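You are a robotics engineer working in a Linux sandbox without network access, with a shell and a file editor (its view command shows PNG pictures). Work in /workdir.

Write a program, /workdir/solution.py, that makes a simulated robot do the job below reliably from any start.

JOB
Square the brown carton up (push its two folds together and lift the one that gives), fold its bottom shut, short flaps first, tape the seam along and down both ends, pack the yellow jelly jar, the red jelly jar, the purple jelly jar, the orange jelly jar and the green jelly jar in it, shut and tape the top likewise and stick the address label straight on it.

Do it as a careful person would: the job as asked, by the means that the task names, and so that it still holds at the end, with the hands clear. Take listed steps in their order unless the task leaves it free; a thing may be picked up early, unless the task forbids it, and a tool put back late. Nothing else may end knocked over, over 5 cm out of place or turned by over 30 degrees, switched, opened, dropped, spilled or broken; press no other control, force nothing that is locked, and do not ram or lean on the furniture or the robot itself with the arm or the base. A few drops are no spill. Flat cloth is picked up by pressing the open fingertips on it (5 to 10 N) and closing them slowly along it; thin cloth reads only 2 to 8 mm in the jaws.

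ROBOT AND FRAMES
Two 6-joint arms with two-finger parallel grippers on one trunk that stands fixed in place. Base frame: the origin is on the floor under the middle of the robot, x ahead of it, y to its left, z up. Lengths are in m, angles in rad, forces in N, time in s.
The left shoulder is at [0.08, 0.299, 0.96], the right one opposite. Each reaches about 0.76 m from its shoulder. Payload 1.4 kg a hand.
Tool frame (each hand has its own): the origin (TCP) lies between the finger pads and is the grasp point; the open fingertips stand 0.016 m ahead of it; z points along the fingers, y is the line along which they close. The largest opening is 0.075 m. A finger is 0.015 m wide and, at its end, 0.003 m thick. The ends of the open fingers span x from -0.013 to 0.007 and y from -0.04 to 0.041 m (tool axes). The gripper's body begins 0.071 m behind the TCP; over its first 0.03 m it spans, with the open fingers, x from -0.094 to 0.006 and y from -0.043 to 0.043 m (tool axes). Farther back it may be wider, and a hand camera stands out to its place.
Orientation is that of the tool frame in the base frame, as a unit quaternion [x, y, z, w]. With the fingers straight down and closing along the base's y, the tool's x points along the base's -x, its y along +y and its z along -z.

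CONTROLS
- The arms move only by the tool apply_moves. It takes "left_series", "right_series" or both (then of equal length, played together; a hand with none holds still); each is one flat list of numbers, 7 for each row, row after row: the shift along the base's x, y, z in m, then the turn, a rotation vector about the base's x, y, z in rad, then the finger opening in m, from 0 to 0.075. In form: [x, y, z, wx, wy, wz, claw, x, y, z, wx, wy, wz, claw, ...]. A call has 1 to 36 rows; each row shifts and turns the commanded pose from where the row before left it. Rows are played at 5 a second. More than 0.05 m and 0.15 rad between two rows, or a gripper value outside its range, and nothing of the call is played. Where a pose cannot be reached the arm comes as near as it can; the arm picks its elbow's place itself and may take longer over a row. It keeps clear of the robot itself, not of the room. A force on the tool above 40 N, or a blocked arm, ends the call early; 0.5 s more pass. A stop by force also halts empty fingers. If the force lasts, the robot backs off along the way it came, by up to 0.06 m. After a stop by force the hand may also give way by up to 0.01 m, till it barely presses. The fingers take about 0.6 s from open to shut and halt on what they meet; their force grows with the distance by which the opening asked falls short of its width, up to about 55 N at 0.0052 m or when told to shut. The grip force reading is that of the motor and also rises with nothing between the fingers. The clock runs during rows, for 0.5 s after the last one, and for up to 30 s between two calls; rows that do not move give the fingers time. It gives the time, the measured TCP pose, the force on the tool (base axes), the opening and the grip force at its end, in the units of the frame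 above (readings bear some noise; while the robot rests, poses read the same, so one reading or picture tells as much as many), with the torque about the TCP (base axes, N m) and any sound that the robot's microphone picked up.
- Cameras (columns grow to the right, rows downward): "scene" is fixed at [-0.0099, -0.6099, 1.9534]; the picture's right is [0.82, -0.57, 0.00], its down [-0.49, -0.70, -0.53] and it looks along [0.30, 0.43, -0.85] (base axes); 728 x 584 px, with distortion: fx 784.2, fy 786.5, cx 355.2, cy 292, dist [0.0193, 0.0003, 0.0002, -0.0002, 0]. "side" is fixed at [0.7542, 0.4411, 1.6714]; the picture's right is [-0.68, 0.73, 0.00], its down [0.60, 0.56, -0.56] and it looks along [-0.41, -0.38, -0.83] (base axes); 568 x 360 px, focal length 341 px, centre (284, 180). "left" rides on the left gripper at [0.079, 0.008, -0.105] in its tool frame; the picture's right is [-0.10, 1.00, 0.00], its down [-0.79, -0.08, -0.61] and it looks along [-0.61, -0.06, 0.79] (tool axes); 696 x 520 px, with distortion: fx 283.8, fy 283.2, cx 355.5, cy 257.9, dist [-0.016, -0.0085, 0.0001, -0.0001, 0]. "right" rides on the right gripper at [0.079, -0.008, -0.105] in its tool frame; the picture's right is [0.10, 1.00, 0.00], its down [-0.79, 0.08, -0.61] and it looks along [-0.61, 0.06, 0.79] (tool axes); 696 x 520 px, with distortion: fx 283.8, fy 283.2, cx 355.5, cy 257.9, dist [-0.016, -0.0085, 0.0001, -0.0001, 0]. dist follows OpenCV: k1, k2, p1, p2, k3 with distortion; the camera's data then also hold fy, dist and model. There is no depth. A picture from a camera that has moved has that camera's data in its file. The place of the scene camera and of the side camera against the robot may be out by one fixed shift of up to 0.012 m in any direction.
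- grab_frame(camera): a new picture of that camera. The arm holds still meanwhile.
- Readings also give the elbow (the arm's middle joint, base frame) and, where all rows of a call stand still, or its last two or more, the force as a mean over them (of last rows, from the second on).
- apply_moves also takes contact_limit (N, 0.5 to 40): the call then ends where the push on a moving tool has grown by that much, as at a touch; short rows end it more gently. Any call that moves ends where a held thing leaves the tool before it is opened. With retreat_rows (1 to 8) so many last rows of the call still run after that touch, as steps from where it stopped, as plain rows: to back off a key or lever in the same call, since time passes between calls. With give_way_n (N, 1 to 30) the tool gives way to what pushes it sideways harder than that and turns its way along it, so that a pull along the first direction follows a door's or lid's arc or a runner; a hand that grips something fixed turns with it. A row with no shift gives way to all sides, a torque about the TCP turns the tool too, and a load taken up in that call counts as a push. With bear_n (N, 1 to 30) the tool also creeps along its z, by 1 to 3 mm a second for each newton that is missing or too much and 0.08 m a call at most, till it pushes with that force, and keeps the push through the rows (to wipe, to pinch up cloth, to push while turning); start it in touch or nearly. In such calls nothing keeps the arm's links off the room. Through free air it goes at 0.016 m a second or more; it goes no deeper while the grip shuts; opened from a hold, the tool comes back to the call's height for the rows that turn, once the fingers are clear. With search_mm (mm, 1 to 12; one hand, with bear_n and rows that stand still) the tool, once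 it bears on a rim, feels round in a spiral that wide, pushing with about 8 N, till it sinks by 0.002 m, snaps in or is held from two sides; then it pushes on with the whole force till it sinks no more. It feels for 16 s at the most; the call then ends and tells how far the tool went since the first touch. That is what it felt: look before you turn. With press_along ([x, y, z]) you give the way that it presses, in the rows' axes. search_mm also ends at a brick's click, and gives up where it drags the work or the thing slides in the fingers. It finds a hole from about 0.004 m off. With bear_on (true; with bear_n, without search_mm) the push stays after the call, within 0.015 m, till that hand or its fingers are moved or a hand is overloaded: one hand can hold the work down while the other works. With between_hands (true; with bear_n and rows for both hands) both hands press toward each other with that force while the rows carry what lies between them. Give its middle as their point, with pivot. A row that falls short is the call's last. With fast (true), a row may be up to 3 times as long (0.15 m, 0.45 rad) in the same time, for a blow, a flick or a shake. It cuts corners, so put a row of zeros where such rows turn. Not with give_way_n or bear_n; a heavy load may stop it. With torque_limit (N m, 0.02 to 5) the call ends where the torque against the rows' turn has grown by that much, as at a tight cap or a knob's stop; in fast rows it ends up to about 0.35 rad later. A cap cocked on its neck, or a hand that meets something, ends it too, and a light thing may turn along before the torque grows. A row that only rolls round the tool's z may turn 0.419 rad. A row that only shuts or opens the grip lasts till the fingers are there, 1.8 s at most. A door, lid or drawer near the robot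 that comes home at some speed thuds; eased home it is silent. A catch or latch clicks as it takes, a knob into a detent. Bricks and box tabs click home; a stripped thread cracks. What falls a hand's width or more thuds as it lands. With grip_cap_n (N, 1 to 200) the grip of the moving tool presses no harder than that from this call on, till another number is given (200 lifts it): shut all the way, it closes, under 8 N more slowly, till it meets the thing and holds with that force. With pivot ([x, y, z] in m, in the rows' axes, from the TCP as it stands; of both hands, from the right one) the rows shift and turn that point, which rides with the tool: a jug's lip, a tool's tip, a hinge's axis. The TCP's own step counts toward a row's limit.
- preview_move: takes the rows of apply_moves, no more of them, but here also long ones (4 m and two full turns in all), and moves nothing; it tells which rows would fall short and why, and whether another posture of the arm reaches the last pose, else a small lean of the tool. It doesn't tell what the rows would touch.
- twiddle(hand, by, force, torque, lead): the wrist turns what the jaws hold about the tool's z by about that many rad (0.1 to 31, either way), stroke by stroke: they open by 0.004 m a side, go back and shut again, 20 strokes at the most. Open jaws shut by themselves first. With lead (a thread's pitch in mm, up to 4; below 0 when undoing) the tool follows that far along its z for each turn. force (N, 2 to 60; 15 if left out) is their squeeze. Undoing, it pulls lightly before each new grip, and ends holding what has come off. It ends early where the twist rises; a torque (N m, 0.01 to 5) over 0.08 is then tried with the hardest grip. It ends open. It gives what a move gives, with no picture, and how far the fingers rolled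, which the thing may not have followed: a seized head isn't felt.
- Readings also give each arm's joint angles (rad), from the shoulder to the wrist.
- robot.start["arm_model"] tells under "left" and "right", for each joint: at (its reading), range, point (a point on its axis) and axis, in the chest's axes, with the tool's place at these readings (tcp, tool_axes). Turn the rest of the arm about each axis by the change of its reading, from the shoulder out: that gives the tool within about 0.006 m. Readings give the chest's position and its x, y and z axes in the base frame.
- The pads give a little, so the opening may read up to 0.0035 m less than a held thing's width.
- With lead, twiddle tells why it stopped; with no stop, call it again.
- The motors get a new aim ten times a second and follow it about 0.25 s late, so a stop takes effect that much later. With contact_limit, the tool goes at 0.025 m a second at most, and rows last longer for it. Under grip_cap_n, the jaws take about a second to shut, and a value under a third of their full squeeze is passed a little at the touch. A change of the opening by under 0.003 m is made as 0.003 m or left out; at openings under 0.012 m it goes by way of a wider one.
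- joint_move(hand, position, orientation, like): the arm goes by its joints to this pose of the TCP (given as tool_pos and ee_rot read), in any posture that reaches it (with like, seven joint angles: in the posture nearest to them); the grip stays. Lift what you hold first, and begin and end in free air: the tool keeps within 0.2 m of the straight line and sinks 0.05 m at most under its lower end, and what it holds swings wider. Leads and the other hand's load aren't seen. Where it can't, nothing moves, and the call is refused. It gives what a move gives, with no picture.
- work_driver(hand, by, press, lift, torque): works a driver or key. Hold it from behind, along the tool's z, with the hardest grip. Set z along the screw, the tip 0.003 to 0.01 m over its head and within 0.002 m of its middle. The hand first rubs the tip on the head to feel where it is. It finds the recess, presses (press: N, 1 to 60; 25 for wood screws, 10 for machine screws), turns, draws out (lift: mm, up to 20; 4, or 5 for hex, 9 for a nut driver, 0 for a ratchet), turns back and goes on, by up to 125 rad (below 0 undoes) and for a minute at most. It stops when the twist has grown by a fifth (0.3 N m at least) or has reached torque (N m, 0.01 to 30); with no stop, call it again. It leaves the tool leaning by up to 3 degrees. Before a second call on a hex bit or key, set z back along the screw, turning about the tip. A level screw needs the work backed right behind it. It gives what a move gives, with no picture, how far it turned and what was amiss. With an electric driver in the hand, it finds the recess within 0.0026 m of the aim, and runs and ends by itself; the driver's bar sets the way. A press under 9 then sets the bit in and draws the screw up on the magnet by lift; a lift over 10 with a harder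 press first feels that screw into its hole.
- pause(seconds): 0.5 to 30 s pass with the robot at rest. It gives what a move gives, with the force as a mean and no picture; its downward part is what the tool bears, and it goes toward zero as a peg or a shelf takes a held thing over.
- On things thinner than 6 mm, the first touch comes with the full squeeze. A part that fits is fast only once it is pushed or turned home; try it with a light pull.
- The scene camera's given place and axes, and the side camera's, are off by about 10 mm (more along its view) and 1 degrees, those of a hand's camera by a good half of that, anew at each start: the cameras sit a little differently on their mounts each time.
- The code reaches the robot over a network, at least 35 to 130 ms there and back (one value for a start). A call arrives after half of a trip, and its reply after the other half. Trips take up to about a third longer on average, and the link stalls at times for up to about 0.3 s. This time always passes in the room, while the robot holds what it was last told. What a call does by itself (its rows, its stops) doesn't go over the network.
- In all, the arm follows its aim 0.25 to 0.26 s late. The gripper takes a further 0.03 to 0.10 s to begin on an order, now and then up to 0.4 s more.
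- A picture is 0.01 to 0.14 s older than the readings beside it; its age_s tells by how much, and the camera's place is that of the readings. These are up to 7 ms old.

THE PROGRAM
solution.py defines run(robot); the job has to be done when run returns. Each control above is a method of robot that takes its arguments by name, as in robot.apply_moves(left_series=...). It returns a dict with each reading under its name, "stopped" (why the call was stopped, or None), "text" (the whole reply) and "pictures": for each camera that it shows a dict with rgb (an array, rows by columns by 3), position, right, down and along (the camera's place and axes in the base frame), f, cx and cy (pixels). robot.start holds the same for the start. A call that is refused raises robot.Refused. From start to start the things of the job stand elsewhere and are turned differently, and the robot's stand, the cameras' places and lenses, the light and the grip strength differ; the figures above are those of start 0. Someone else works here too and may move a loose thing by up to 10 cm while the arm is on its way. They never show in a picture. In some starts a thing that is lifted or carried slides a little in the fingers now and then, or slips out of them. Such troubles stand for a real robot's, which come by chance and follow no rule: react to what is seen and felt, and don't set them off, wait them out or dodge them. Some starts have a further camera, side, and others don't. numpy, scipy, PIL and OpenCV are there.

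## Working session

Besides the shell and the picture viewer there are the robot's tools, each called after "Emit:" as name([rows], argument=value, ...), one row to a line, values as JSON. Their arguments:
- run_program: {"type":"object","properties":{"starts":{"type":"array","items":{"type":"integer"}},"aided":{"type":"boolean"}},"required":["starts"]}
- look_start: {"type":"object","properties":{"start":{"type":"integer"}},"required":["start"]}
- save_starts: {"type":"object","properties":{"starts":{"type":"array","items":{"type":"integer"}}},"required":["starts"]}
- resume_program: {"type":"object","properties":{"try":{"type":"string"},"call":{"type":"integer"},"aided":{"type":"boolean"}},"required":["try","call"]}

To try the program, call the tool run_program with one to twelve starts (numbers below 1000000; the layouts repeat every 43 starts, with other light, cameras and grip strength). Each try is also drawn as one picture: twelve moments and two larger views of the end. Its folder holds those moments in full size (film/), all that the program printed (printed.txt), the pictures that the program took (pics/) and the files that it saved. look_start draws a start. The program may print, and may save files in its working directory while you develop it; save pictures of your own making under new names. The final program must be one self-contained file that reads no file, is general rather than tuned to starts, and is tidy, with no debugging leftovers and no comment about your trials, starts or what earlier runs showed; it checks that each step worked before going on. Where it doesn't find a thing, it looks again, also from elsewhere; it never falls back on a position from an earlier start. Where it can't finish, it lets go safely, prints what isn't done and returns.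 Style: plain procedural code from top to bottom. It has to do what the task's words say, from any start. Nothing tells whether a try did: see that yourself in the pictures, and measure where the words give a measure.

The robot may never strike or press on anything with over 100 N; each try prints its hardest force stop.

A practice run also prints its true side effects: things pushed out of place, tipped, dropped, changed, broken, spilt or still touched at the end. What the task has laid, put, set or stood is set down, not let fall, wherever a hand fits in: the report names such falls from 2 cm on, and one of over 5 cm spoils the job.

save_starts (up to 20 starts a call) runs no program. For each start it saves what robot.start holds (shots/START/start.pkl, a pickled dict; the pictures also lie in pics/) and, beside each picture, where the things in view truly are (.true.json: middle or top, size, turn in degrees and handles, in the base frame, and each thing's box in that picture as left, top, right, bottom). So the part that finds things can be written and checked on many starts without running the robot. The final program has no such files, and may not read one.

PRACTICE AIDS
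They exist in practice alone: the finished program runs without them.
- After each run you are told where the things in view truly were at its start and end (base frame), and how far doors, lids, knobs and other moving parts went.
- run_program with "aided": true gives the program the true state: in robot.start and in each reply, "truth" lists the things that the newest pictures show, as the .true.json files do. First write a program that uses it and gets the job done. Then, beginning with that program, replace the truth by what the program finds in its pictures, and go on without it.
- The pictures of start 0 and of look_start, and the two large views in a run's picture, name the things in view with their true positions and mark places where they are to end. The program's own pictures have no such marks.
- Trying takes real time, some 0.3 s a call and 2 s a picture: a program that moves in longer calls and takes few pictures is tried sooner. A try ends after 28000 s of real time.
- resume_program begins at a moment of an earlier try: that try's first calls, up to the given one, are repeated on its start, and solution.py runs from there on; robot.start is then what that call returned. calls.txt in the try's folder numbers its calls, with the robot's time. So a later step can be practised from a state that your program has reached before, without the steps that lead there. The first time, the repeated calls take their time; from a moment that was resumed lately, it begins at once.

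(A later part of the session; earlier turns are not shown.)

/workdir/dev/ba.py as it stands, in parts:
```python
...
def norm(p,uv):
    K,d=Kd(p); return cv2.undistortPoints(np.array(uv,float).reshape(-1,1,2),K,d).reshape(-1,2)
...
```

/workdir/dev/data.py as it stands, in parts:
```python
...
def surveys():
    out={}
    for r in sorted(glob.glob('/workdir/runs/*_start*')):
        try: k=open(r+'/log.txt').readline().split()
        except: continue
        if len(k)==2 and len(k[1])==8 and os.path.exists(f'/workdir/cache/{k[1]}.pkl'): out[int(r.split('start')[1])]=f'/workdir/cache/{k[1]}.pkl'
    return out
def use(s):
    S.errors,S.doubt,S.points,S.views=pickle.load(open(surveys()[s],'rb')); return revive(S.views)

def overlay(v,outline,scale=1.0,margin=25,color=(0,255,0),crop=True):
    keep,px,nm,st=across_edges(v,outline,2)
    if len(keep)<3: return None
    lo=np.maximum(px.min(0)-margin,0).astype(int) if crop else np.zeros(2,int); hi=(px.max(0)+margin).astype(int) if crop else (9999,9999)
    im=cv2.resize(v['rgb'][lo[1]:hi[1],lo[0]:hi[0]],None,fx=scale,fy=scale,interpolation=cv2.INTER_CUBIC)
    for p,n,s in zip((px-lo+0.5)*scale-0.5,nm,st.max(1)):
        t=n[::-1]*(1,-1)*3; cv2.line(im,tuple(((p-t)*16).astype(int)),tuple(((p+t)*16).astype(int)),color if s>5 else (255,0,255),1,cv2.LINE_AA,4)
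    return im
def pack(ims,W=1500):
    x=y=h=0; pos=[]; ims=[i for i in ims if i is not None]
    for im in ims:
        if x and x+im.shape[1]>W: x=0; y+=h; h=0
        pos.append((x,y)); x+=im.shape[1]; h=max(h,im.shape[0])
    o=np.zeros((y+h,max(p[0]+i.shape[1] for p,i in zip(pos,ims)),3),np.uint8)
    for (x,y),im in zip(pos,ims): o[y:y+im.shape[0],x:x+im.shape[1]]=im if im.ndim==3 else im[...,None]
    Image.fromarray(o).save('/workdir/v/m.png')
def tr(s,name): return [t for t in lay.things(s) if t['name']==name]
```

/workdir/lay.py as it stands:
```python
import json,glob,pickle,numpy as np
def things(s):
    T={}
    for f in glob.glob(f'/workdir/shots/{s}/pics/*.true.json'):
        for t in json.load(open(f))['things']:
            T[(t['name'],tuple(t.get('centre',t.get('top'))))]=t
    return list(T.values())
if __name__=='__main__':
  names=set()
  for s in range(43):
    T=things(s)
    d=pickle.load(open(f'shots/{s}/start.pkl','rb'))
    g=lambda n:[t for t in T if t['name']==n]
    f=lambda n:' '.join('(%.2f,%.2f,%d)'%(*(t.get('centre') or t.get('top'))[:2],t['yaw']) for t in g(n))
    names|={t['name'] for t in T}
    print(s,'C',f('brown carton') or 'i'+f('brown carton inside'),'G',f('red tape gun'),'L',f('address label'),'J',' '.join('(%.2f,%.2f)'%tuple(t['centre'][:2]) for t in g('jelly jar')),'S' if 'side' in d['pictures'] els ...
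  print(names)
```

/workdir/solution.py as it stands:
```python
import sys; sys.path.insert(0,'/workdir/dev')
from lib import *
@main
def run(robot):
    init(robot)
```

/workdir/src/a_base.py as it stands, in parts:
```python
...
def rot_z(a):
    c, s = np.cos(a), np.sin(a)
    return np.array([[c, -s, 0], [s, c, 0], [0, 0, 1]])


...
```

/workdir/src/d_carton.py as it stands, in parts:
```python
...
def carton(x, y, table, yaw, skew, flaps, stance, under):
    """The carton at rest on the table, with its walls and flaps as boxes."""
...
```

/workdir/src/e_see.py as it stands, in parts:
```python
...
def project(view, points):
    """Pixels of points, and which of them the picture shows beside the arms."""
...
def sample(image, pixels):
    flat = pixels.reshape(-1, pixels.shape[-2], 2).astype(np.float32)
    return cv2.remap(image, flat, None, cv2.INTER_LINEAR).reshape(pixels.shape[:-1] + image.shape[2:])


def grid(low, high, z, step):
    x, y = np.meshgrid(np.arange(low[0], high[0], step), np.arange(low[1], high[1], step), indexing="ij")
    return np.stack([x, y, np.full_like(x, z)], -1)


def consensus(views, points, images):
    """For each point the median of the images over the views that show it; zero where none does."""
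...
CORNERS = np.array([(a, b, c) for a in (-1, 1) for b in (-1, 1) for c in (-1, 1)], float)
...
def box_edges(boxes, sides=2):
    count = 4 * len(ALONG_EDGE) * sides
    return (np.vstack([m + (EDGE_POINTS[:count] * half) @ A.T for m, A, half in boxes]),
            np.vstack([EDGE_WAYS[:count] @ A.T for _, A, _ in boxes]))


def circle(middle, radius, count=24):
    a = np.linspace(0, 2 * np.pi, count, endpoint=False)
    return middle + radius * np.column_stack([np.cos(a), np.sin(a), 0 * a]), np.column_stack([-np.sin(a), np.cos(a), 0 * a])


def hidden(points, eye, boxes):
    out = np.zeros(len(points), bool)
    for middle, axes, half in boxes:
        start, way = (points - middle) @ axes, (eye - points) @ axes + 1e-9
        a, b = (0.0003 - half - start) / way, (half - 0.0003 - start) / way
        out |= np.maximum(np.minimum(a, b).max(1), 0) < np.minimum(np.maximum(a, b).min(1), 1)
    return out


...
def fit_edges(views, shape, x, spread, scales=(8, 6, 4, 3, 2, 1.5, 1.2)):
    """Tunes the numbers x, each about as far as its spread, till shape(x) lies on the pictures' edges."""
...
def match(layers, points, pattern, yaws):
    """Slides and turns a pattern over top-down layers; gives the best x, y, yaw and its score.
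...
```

```bash
cd /workdir; python3 - <<'E'
s=open('/workdir/src/e_see.py').read()
s=s.replace('''def hidden(points''','''def drum(middle, radius, half_height):
    """Boxes that fill an upright cylinder."""
    return [(middle, rot_z(a), vec(0.92 * radius, 0.38 * radius, half_height)) for a in np.arange(4) * np.pi / 4]


def outline_at(p, R, edges, boxes):
    return np.vstack([e[0] for e in edges]) @ R.T + p, np.vstack([e[1] for e in edges]) @ R.T, boxes_at(p, R, boxes)


def boxes_at(p, R, boxes):
    return [(p + R @ middle, R @ axes, half) for middle, axes, half in boxes]


def hidden(points''')
open('/workdir/src/e_see.py','w').write(s)
E
cat > src/f_find.py <<'E'


# ---------------------------------------------------------------- finding the things

TABLE_LOW, TABLE_HIGH = (0.2, -0.78), (0.8, 0.72)
# hue, its tolerance, least and most saturation, least and most brightness
COLOURS = {"yellow": (48, 9, 0.5, 1.2, 0.35, 1.2), "red": (-2, 15, 0.3, 1.2, 0.15, 1.2), "purple": (-62, 48, 0.15, 1.2, 0.08, 0.75),
           "orange": (26, 9, 0.58, 1.2, 0.4, 1.2), "green": (95, 30, 0.2, 1.2, 0.15, 1.2), "brown": (37, 20, 0.14, 0.65, 0.3, 1.2),
           "white": (0, 400, -1, 0.17, 0.55, 1.2), "dark": (0, 400, -1, 1.2, -1, 0.42)}


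def colour_map(view, name):
    hue, tolerance, pale, vivid, dim, bright = COLOURS[name]
    h, s, v = cv2.split(cv2.cvtColor(view["smooth"] / 255, cv2.COLOR_RGB2HSV))
    margins = [(tolerance - abs((h - hue + 180) % 360 - 180)) / 4, (s - pale) / 0.1, (vivid - s) / 0.1, (v - dim) / 0.1, (bright - v) / 0.1]
    return np.clip(0.5 + np.min(margins, axis=0), 0, 1)


def colour_layer(views, points, name):
    """How many of the views that show each point give it that colour, as a share."""
    total, count = 0, 0.3
    for view in views:
        pixels, shown = project(view, points)
        total, count = total + shown * sample(colour_map(view, name), pixels), count + shown
    return total / count


def weighted(points, total):
    return np.column_stack([points[:, :2], np.full(len(points), total / len(points))])


def patch(x0, x1, y0, y1):
    return grid((x0 + 0.001, y0 + 0.001), (x1, y1), 0, 0.002).reshape(-1, 3)


def ring(x, y, inner, outer):
    points = patch(-outer, outer, -outer, outer)
    distance = np.linalg.norm(points, axis=1)
    return points[(distance >= inner) & (distance <= outer)] + (x, y, 0)


def window(near, z):
    return grid(*((TABLE_LOW, TABLE_HIGH) if near is None else (near[:2] - 0.3, near[:2] + 0.3)), z, 0.002)


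def carton_outline(box):
    return *box_edges(box.boxes), box.boxes


def fit_carton(views, box, spread, **options):
    """Spread: of place, table height, yaw, skew and flaps."""
    def made(x):
        return carton(*x[:5], x[5:], box.stance, box.under)

    x, score = fit_edges(views, lambda x: carton_outline(made(x)), [*box.middle[:2], box.table, box.yaw, box.skew, *box.flaps],
                         [spread[0], *spread[:4], *[spread[4]] * 4], **options)
    return made(x), score


def find_flat_carton(views, table):
    edges, _, boxes = carton_outline(carton(0, 0, 0, 0, 2, [0] * 4, LYING, 0))
    lines = edges[~hidden(edges, EZ, boxes)]
    pattern = [np.vstack([weighted(lines, 1), weighted(np.vstack([lines + 0.009 * c for c in CORNERS[::2]]), -1)]),
               weighted(patch(-0.185, 0.185, -0.125, 0.125), 0.6)]
    points = window(None, table + 0.009)
    top = consensus(views, points, [v["smooth"] for v in views])
    slope = np.linalg.norm([ndimage.gaussian_filter(top, (0.8, 0.8, 0), order=o) for o in ((1, 0, 0), (0, 1, 0))], axis=(0, 3))
    layers = [ndimage.gaussian_filter(slope ** 2 / (slope ** 2 + 4), 0.8), colour_layer(views, points, "brown")]
    (x, y, yaw), _ = match(layers, points, pattern, np.arange(-150, -29, 1.5))
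    return fit_carton(views, carton(x, y, table, yaw, 2, [0] * 4, LYING, 0), (0.01, 0.01, 2, 0.1, 0.1), scales=(4, 3, 3, 2, 2, 1.5, 1.2))


# The tape gun's frame: origin in the roller's middle, x away from the handle, y toward the roll, z along the roller.
GUN_MIDDLE, ROLL = 0.03, vec(-0.104, 0.056, 0)
GUN_DIMS = vec(-0.104, 0.056, 0.052, 0.036, 0.025, -0.225, 0.024, 0.003, 0.06, 0.011, 0.015)


def gun_shape(d):
    roll = vec(d[0], d[1], 0)
    handle = (d[5:8], np.eye(3), d[8:11])
    edges = [circle(roll + EZ * d[4], d[2], 36), circle(roll - EZ * d[4], d[2], 36), circle(roll + EZ * d[4], d[3], 24),
             circle(EZ * d[4], 0.011, 12), box_edges([handle], 3)]
    return edges, [handle] + drum(roll, d[2], d[4]) + drum(0 * EZ, 0.011, d[4])


def find_gun(views, near=None):
    points = window(near, S.table + 0.05)
    red = [weighted(ring(*ROLL[:2], 0, 0.034), 0.5), weighted(patch(-0.28, -0.17, 0.015, 0.033), 0.5),
           weighted(patch(-0.28, -0.17, -0.01, 0.002), -0.2), weighted(patch(-0.28, -0.17, 0.046, 0.058), -0.2),
           weighted(ring(*ROLL[:2], 0.04, 0.05), -0.4)]
    (x, y, yaw), rough = match([colour_layer(views, points, "red")], points, [np.vstack(red) + (0.14, 0, 0)], np.arange(-60, 61, 2))
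    p = vec(x, y, S.table + GUN_MIDDLE) + rot_z(rad(yaw))[:, 0] * 0.14
    return p, yaw, rough


def jar_shape(d):
    return [circle(EZ * d[2], d[0]), circle(EZ * d[1], d[0])], drum(EZ * d[2] / 2, d[0], d[2] / 2)


def find_jar(views, name, near=None, without=()):
    points = window(near, S.table + 0.062)
    layer = colour_layer(views, points, name)
    for middle, radius in without:
        layer[np.linalg.norm(points[..., :2] - middle[:2], axis=2) < radius] = 0
    (x, y, _), rough = match([layer], points, [np.vstack([weighted(ring(0, 0, 0, 0.023), 1), weighted(ring(0, 0, 0.028, 0.038), -1)])], [0])
    return vec(x, y, S.table), rough


def find_label(views, near=None):
    points = window(near, S.table + 0.075)
    dark = np.vstack([patch(-0.025, 0.075, 0.042, 0.056), patch(-0.025, 0.075, -0.056, -0.042), patch(0.062, 0.078, -0.042, 0.042)])
    white = colour_layer(views, points, "white")
    pattern = [np.vstack([weighted(patch(-0.055, 0.055, -0.036, 0.036), 0.6), weighted(dark, -0.3)]), weighted(dark, 0.4)]
    (x, y, yaw), rough = match([white, colour_layer(views, points, "dark")], points, pattern, np.arange(-70, 71, 2))
    return vec(x, y, S.table + 0.075), yaw, rough
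E
cat > /tmp/a.py <<'E'
import sys; sys.path.insert(0,'/workdir/dev')
from data import *
ims=[]; B={}
for s in sorted(surveys()):
    V=use(s); t0=time.time(); b,sc=find_flat_carton(V,0.734); t=tr(s,'brown carton')[0]; S.table=b.table
    f=b.boxes[6][0]; Q=rot_z(rad(b.yaw-t['yaw'])); m=lambda p:f*(1,1,0)+Q@((vec(*p)-t['centre'])*(1,1,0))
    p,yaw,r=find_gun(V); out=f'{s} flat {sc:.2f} {b.table:.4f} gun {r:.2f} {yaw} '
    G0=GUN_DIMS
    x,sg=fit_edges(V,lambda x:outline_at(x[:3],rot_z(rad(x[3])),*gun_shape(x[4:])),[*p,yaw,*G0],[0.01,0.01,0.01,3,1e-5,1e-5,*[0.002]*2,1e-5,*[0.003]*6],scales=(4,3,3,2,2,1.5,1.2,1.2))
    print(out,round(sg,2),((x[:3]-p)*1000).round(1),x[3].round(1),(x[4:]*1000).round(1))
    if s==17: ims+=[overlay(V[k],outline_at(x[:3],rot_z(rad(x[3])),*gun_shape(x[4:])),2) for k in (3,7,5)]
    c,yaw,r=find_label(V)
    x2,sl=fit_edges(V,lambda x:outline_at(x[:3],rot_z(rad(x[3])),[box_edges([(0*EZ,np.eye(3),vec(0.057,0.038,0))])],[]),[*c,yaw],[0.01,0.01,0.01,3],scales=(3,3,2,2,1.5,1.2))
    out=f'    label {r:.2f} {sl:.2f} {((x2[:3]-c)*1000).round(1)} {((x2[:3]-m(tr(s,"address label")[0]["centre"]))[:2]*1000).round()} |'
    J=np.array([m(t2['centre']) for t2 in tr(s,'jelly jar')]); G=rot_z(rad(x[3]))
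    for n in ('yellow','red','purple','orange','green'):
        c,r=find_jar(V,n,without=[(x[:3]+G@vec(a,b_,0),r_) for a,b_,r_ in ((-0.104,0.056,0.065),(-0.04,0.02,0.04),(-0.19,0.024,0.035),(-0.23,0.024,0.035),(-0.27,0.024,0.035))])
        x3,sj=fit_edges(V,lambda x:outline_at(x[:3],np.eye(3),*jar_shape(x[3:])),[*c,0.025,0.053,0.065],[0.005,0.005,1e-5,0.002,0.003,0.005],scales=(3,2,2,1.5,1.2))
        out+=f' {n[0]} {r:.2f} {sj:.2f} e{np.linalg.norm((J-x3[:3])[:,:2],axis=1).min()*1000:.0f} {(x3[3:]*1000).round(1)}'
        if s==17 and n in('red','green'): ims+=[overlay(V[k],outline_at(x3[:3],np.eye(3),*jar_shape(x3[3:])),4,10) for k in (2,3,4,5)]
    print(out,round(time.time()-t0))
pack(ims,1500)
E
python3 /tmp/a.py
```

```text
0 flat 0.69 0.7357 gun 0.84 4.0  0.79 [-2.3  1.3 -0.4] 4.9 [-104.    56.    53.3   36.5   25.  -227.7   27.1    2.    63.4    9.6   14.4]
    label 0.64 0.87 [ 2.1  2.2 -2.5] [ 2. -0.] | y 0.78 0.74 e2 [23.7 52.  64.2] r 0.88 0.75 e2 [23.3 52.3 64.9] p 0.81 0.72 e2 [23.7 50.7 62.3] o 0.48 0.67 e2 [25.3 56.3 62.9] g 0.55 0.77 e1 [23.1 52.6 66.3] 20
1 flat 0.65 0.7358 gun 0.76 4.0  0.67 [-3.2  0.7 -3.3] 4.0 [-104.    56.    53.1   36.7   25.  -226.1   22.2    3.2   65.     7.7   13.7]
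    label 0.69 0.88 [ 4.2  0.1 -1.9] [ 3. -0.] | y 0.63 0.79 e2 [23.1 52.3 64.1] r 0.73 0.72 e2 [23.3 50.6 62.1] p 0.71 0.74 e2 [23.5 51.3 64.9] o 0.70 0.78 e3 [23.4 52.  64.9] g 0.67 0.75 e3 [23.9 51.3 64.4] 18
2 flat 0.71 0.7295 gun 0.83 0.0  0.76 [-0.4  6.3 -1.1] 2.9 [-104.    56.    53.1   36.6   25.  -227.2   26.6    1.8   62.8   10.2   14.5]
    label 0.77 0.88 [ 2.9  0.  -1.3] [2. 0.] | y 0.78 0.75 e3 [23.3 54.1 66.4] r 0.85 0.75 e2 [23.7 54.  66.6] p 0.63 0.68 e2 [23.5 47.5 60.7] o 0.59 0.78 e3 [23.3 53.7 67.6] g 0.64 0.77 e3 [23.6 51.6 65.7] 17
9 flat 0.70 0.7335 gun 0.83 8.0  0.76 [-2.4  4.2 -0.7] 10.6 [-104.    56.    53.    36.7   25.  -228.1   27.8    2.2   63.4   10.1   14.3]
    label 0.91 0.84 [0.6 1.8 0.4] [0. 1.] | y 0.71 0.73 e3 [23.4 50.6 61.3] r 0.82 0.73 e1 [23.6 53.2 65.9] p 0.83 0.65 e1 [23.9 51.7 63.5] o 0.49 0.77 e7 [23.4 53.9 67.4] g 0.70 0.77 e8 [23.3 52.6 65.8] 17
17 flat 0.73 0.7311 gun 0.78 4.0  0.72 [-0.1  3.2 -2.3] 5.7 [-104.    56.    53.4   36.2   25.  -228.1   25.5    1.9   63.2    8.5   16.5]
    label 0.71 0.84 [-1.1  0.8  1.1] [3. 1.] | y 0.67 0.75 e5 [23.2 54.4 68.6] r 0.81 0.70 e4 [23.2 53.4 67.9] p 0.76 0.67 e4 [23.3 53.  66.9] o 0.37 0.11 e361 [26.  51.5 64.8] g 0.69 0.73 e2 [23.2 52.6 66.8] 17
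21 flat 0.70 0.7322 gun 0.65 -4.0  0.64 [-2.4  2.5 -2. ] -3.8 [-104.    56.    52.7   36.2   25.  -226.    23.6    4.5   63.8    8.2   13.6]
    label 0.51 0.40 [ 9.7 -3.6 -0.1] [-6.  6.] | y 0.44 0.75 e1 [23.4 48.2 60.4] r 0.45 0.77 e2 [23.1 51.  64.5] p 0.52 0.75 e2 [23.2 50.  63.9] o 0.54 0.76 e5 [23.5 53.4 66.1] g 0.76 0.76 e5 [23.4 52.5 65.7] 17
29 flat 0.71 0.7321 gun 0.75 -18.0  0.62 [-0.7  2.  -2.7] -17.5 [-104.    56.    53.1   37.    25.  -226.    23.4    2.7   62.1    8.1   14.9]
    label 0.73 0.83 [ 3.  -0.7 -1.2] [ 3. -0.] | y 0.60 0.68 e3 [23.8 53.7 65.3] r 0.76 0.72 e2 [23.5 52.1 66.1] p 0.85 0.72 e2 [23.2 52.8 67.2] o 0.70 0.77 e5 [23.6 52.9 65.9] g 0.56 0.61 e7 [24.3 52.  63.4] 17
```

View /workdir/v/m.png

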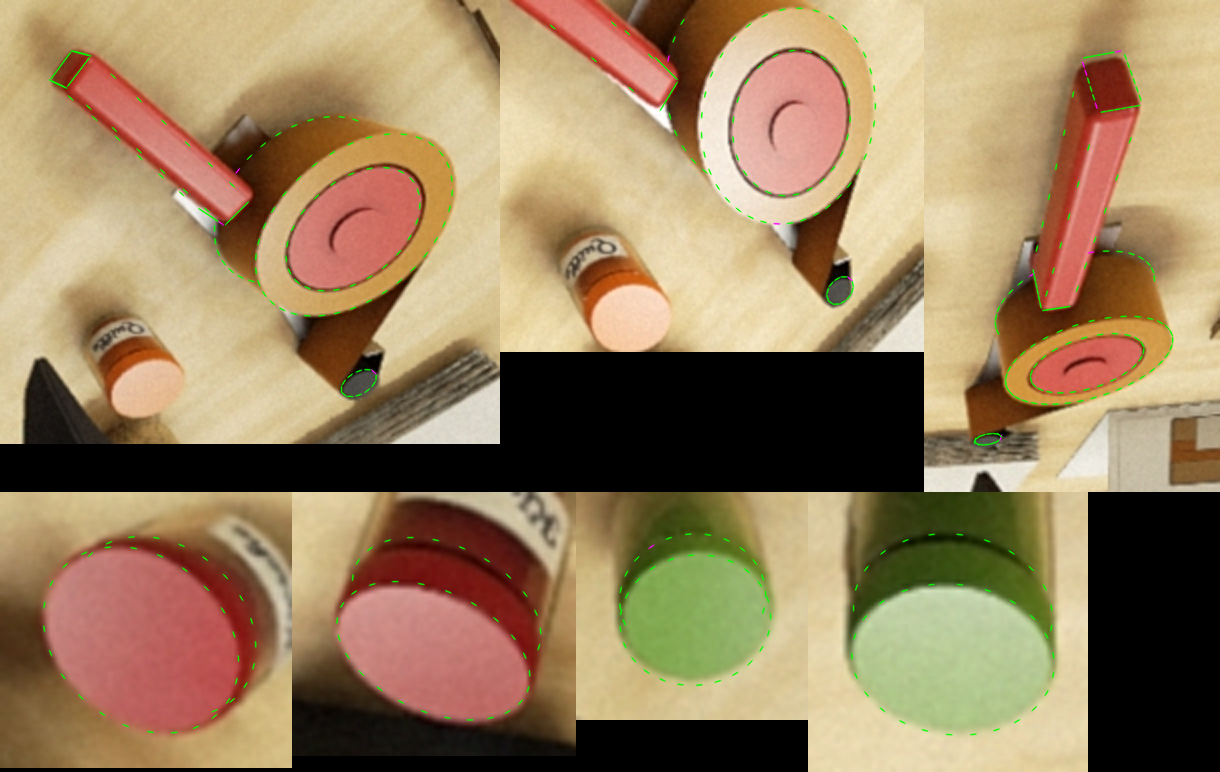

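```bash
cd /workdir; for r in 030 032 036 038 042 043 045 049 050 092; do echo "--- $r"; tail -n +4 runs/$r*/solution.py | grep -v "^def run" | cut -c1-260; done
```

```text
--- 030
    init(robot,'020',15)
    RR=S.aim[R_][1]; D.quiet=True
    def arc(a,f): go(R_,tip([0.335,-0.021-0.145*np.cos(rad(a)),T-0.006+0.145*np.sin(rad(a))],RR),push=vec(0,f,0),speed=0.08)
    for a in (65,80,95,105,115): arc(a,5)
    for a,f in ((100,2),(85,0),(70,0),(50,0)): arc(a,f)
    D.quiet=False
    go(R_,vec(0.33,-0.22,0.87))
    RR=pointing(70,78,90); RL=pointing(-50,55,-90)
    go(L,push=NO_PUSH); shift(L,vec(-0.01,0,0.01))
    move_both({R_:[pose(R_,vec(0.36,-0.22,0.88),pointing(60,60,0)),pose(R_,tip([0.36,-0.18,T+0.07],RR),RR)],L:[pose(L,tip([0.31,0.09,T+0.015],RL),RL)]})
    go(L,tip([0.335,0.08,T+0.008],RL),speed=0.05); go(L,tip([0.335,0.08,T+0.004],RL),push=vec(0,-3,-18)); grab('side')
    for a in (40,55,70,85,92):
        go(R_,tip([0.368,-0.03-0.11*np.cos(rad(a)),T+0.11*np.sin(rad(a))],RR),push=vec(0,3.5,0),speed=0.05)
    grab('side'); grab('scene'); grab(R_); grab(L)
--- 032
    init(robot,'030',27)
    G=pointing(40,90,90); R=rot_y(rad(30))@G; p=vec(0.337,-0.04,T+0.1115)
    move_both({L:[pose(L,vec(0.285,0.07,0.775)),pose(L,vec(0.26,0.15,0.82)),pose(L,vec(0.27,0.28,0.93))],R_:[pose(R_,vec(0.29,-0.25,0.93))]})
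    move_both({L:swing(L,pose(L,vec(0.33,0.25,0.98),pointing(-40,35,0),0.075)),R_:swing(R_,pose(R_,vec(0.28,-0.16,0.91),R,0.05))}); go(R_,p-R[:,2]*0.05)
    go(R_,p,speed=0.08); grab(R_)
    move(R_,pose(R_,p+vec(0,0,0.01),claw=0.0),pose(R_,p+vec(0,0,0.025),claw=0.0),speed=0.03); grab('side')
    path=[]
    for k,(a,x,z) in enumerate(((35,0.38,0.235),(50,0.41,0.27),(70,0.45,0.28),(90,0.48,0.27))):
        path.append(pose(R_,vec(x,-0.04,T+z),rot_z(rad(-10*k))@rot_y(rad(a))@G))
    move(R_,*path,speed=0.1); grab('side')
    A=rot_z(rad(-40)); c=vec(0.43,0,T)
    go(R_,c+A@vec(0.077,-0.019,0.245),A@rot_y(rad(90))@G,speed=0.08)
    go(R_,c+A@vec(0.077,-0.019,0.232),speed=0.03); grab('side'); grab('scene'); grab(L)
    log([t for t in S.reply['truth'] if 'carton' in t['name'] and 'now' not in t])
--- 036
    init(robot,'032',38)
    S.c=vec(0.425,0.003,T+0.177); S.A=rot_z(rad(-132))
    R=cR(0,25,90)
    def sq(th,s=0.06,off=0.008,f=0): a=rad(th); return tp(L,-0.11-s*np.cos(a)-off*np.sin(a),0.075-s*np.sin(a)+off*np.cos(a),0.05,R,0.0,S.A@vec(np.sin(a),-np.cos(a),0)*f)
    move(L,*swing(L,sq(52,off=0.06)))
    move(L,sq(55,f=1),sq(75,f=3),sq(90,f=4),speed=0.05)
    for b in (30,60,90): move(L,flap(L,'l',b-15,0.055,0.018,R),flap(L,'l',b,0.055,0.018,R),speed=0.05); log(inf(L))
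    u,w,z=inf(L); move(L,tp(L,u,w,-0.002,R,push=-5*EZ)); log(inf(L))
    go(R_,claw=0.03); p,Q=S.aim[R_][:2]; go(R_,p+EZ*0.012-Q[:,2]*0.01,speed=0.05); shift(R_,-Q[:,2]*0.05); grab('side')
    retruth()
    Q=cR(90,50,0)
    move(R_,tp(R_,0.15,0.03,0.12,Q,0.0),tp(R_,0.15,0.0,0.06,Q,0.0))
    go(R_,claw=0.0)
    move(R_,flap(R_,'r',0,0.055,0,Q,0,off=0.02))
    for b in (30,60,100): move(R_,flap(R_,'r',b-15,0.05,0,Q),flap(R_,'r',b,0.045,0,Q),speed=0.05); log(inf(R_))
    grab('side'); grab(R_); grab(L)
--- 038
    init(robot,'036',48)
    retruth()
    R=cR(0,25,90)
    move(L,tp(L,-0.07,0.02,0.012,R,push=-1*EZ),tp(L,-0.085,0.0,0.008,cR(0,25,45),push=-2*EZ),tp(L,-0.092,0.0,0.004,cR(0,25,0),push=-3*EZ),tp(L,-0.092,0.0,-0.003,cR(0,25,0),push=-8*EZ),speed=0.03); log(inf(L))
    retruth()
    Q=cR(90,50,0)
    move(R_,tp(R_,0.15,0.03,0.12,Q,0.0),tp(R_,0.15,0.0,0.06,Q,0.0))
    move(R_,flap(R_,'r',0,0.062,0,Q,0,off=0.02))
    for b in (15,30,60,100): move(R_,flap(R_,'r',b-15,0.062,0,Q,f=3),flap(R_,'r',b,0.06 if b<70 else 0.045,0,Q,f=3),speed=0.05); log(inf(R_))
    grab('side'); grab(R_); grab(L)
--- 042
    init(robot,'038',55)
    retruth()
    Q=cR(90,55,0); R=cR(0,25,0)
    move(R_,flap(R_,'r',55,0.04,0,Q,f=0,off=0.015),flap(R_,'r',55,0.028,0,Q,f=0,off=0.012),flap(R_,'r',80,0.028,0,Q,f=4),flap(R_,'r',100,0.028,0,Q,f=7),speed=0.03); log(inf(R_))
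    move(L,flap(L,'l',50,0.04,0,R,f=0,off=0.02),tp(L,-0.085,-0.015,0.06,R),speed=0.05)
    retruth()
    sh=(0.039,0,0)
    move(L,flap(L,'l',45,0.068,-0.015,R,f=0,off=0.02,claw=0.075,shift=sh),speed=0.05)
    for b in (70,97): move(L,flap(L,'l',b-15,0.068,-0.015,R,f=1,shift=sh),flap(L,'l',b,0.07,-0.015,R,f=2,shift=sh),speed=0.04); log(inf(L))
    move(L,tp(L,0,-0.015,-0.012,R,push=-5*EZ))
    move(R_,tp(R_,0.10,0,0.02,Q,push=0*EZ),tp(R_,0.13,0,0.04,Q),speed=0.05); log(inf(L)); grab('side'); grab(R_)
    retruth()
    move(R_,tp(R_,0.14,0.02,0.09,Q),tp(R_,0.14,0.115,0.09,Q),tp(R_,0.09,0.115,0.07,Q),flap(R_,'b',-8,0.055,0.09,Q,f=0,off=0.02),speed=0.1)
    for b,o in ((10,0.014),(25,0.01),(50,0.006),(80,0.006)): move(R_,flap(R_,'b',b-8,0.055,0.09,Q,f=3,fr=3*np.cos(rad(b)),off=o),flap(R_,'b',b,0.055,0.09,Q,f=4,fr=3*np.cos(rad(b)),off=o),speed=0.04); log(inf(R_))
    grab('side')
--- 043
    init(robot,'042',56)
    Q=cR(90,55,0); R=cR(0,25,0); W=-0.028
    move(L,flap(L,'l',50,0.04,0,R,f=0,off=0.02),tp(L,-0.085,-0.015,0.06,R),speed=0.05)
    sh=(0.039,0,0)
    move(L,flap(L,'l',45,0.068,W,R,f=0,off=0.02,claw=0.075,shift=sh),speed=0.05)
    for b in (70,90): move(L,flap(L,'l',b-15,0.068,W,R,f=1,shift=sh),flap(L,'l',b,0.07,W,R,f=2,shift=sh),speed=0.04)
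    move(L,tp(L,0,W,-0.005,R,push=-4*EZ))
    move(R_,tp(R_,0.10,0,0.02,Q),tp(R_,0.13,0,0.04,Q),speed=0.05); both()
    retruth(); U=0.075
    move(R_,tp(R_,0.14,0.02,0.09,Q),tp(R_,0.14,0.12,0.09,Q),tp(R_,U,0.115,0.07,Q),flap(R_,'b',-8,0.06,U,Q,f=0,off=0.02),speed=0.1)
    for b,o in ((10,0.012),(25,0.009),(40,0.006),(55,0.006)):
        move_both({R_:[flap(R_,'b',a,0.062,U,Q,f=3.5,fr=1.5,off=o) for a in (b-8,b)],L:[tp(L,0,W,-0.005,R,push=cv(0,2.5*np.cos(rad(b)),-4))]},speed=0.04); both()
    grab('side')
    move_both({R_:[flap(R_,'b',a,0.06,U,Q,f=4,fr=4*np.cos(rad(a))) for a in (58,75,90)],L:[tp(L,0,W,0.01,R),tp(L,0,W-0.02,0.05,R),tp(L,0,W-0.04,0.10,R)]},speed=0.04); both()
    grab('side')
--- 045
    init(robot,'043',62)
    retruth()
    Q=cR(90,70,0); R=cR(0,25,0); W=-0.028
    g=pose(R_,cf(0.088,0.078,0.052),Q,0.04,NO_PUSH)
    move(R_,tp(R_,0.15,0.02,0.06,Q,0.04),pose(R_,g[0]-Q[:,2]*0.06,Q,0.04),g,speed=0.08); grab(R_)
    go(R_,claw=0.0); move(R_,pose(R_)); g=pose(R_,*where(R_)); both()
    u=S.A[:,0]
    for b in (15,30,45,60):
        move(R_,about(g,cf(0,0.075,0),u*rad(b),np.r_[-2*EZ,u*(0.35-0.1*np.sin(rad(b)))]),speed=0.04); both()
    grab('side')
    move(L,tp(L,0,W,0.01,R),tp(L,0,W-0.02,0.05,R),tp(L,0,W-0.04,0.10,R),speed=0.05); both()
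    grab('side'); grab(L)
--- 049
    init(robot,'045',69)
    U=-0.01; u=S.A[:,0]; R=cR(0,25,0); W=-0.028
    hold=S.aim[R_]
    move(L,tp(L,0,W,0.01,R),tp(L,0,W-0.02,0.05,R),tp(L,0,W-0.04,0.10,R),speed=0.05); both()
    R=cR(0,22,-90)
    move(L,straddle(L,U,-0.095,0.105,0.075,R),straddle(L,U,-0.095,0.058,0.075,R),speed=0.1); settle(L); both()
    for b,f,t,o in ((0,1,20,.075),(10,4,18,.075),(20,5.5,16,.075),(30,6,14,.075),(40,6,12,.075),(48,6,10,.075)):
        out=cv(0,-np.cos(rad(b)),np.sin(rad(b))); F=-out*f
        w=straddle(L,U,*arc(b,0.058),o,cR(0,t,-90),F)
        Fh=F*[1,1,0]; lever=cf(U,*arc(b))-(hold[0]+hold[1]@TIP)
        pr=hold[3]+np.r_[-Fh,-np.cross(lever*[1,1,0],Fh)]
        move_both({L:[w],R_:[pose(R_,push=pr)]},speed=0.04)
    both(); grab('side')
    def roof(b,t,f,r=0.056):
        wn,z=arc(b,r); return straddle(L,U,wn,z,-2*wn,cR(0,t,-90),cv(0,0,-f))
    move_both({L:[roof(50,7,8)],R_:[pose(R_,push=NO_PUSH)]},speed=0.04); both()
    go(R_,claw=0.014); shift(R_,cv(0.05,0,0.012),speed=0.06); both()
    for b,t,f in ((60,5,10),(70,4,12),(80,3,13),(90,3,14)):
        move(L,roof(b,t,f),speed=0.04); both()
    shift(R_,cv(0.03,0,0.05)); 
    grab('side')
--- 050
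    init(robot,'049',78)
    U=-0.01; u=S.A[:,0]
    move_both({L:[tp(L,U,0,0.042,cR(0,7,-90),0.075,cv(0,1.5,-12))],R_:[pose(R_,push=NO_PUSH)]},speed=0.04); both()
    go(R_,claw=0.014); shift(R_,cv(0.05,0,0.012),speed=0.06); both()
    o=0.075
    for z,t,f in ((0.035,5,14),(0.025,4,15),(0.015,3,16),(0.005,3,16),(0.004,3,16)):
        zm=inf(L)[2]; o=min(o,2*(0.075-np.sqrt(max(0.05**2-(zm-0.004)**2,0))))
        move(L,tp(L,U,0,z,cR(0,t,-90),o,cv(0,0,-f)),speed=0.04); both()
    shift(R_,cv(0.03,0,0.05)); 
    grab('side')
--- 092
    init(robot,'050',87); D.quiet=True
    move(L,tp(L,-0.01,0,0.03,cR(0,5,-90),0.06,cv(0,0,-6)),tp(L,-0.01,0,0.065,cR(0,9,-90),0.075),tp(L,-0.065,0,0.065,cR(0,12,-90),0.075),speed=0.06); settle(L)
    roof(-0.065,steps=((0.042,10,12),(0.035,9,14),(0.025,8,15),(0.015,7,16),(0.005,7,16),(0.004,7,15))); both()
    getgun2(); grab('scene'); retruth(); u=S.A[:,0]
    G=gun_axes(-u,EZ,118)
    move(R_,*swing(R_,hpose(R_,cf(0.17,0,0.0),G)),hpose(R_,cf(0.145,0,-0.042),G)); settle(R_); hst(R_,'hover'); grab(R_)
    b=np.zeros(3); r=lambda *p,**k: rollers(R_,p,b,-u,L,**k)
    r((0.125,-0.042,118,0,0),tag='touch')
    r((0.124,-0.042,118,-5,0),tag='press')
    r((0.124,-0.03,118,-5,0),tag='up'); r((0.124,-0.018,118,-5,0),tag='up'); r((0.124,-0.006,118,-4,0),tag='up')
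    r((0.121,0.008,120,-1.5,-1.5),(0.11,0.0145,120,0,-2),tag='corner')
    r((0.105,0.0145,120,0,-4),tag='top')
    for x in (0.08,0.05,0.02): r((x,0.0145,120,0,-4),tag='top')
    grab('scene')
    r((0.02,0.0145,126,0,-4),tag='tilt'); r((0.02,0.0145,132,0,-4),tag='tilt'); r((0.02,0.03,132,0,0),tag='lift'); r((0.08,0.05,130,0,0),tag='back')
    grab('scene'); log(tsum())
```

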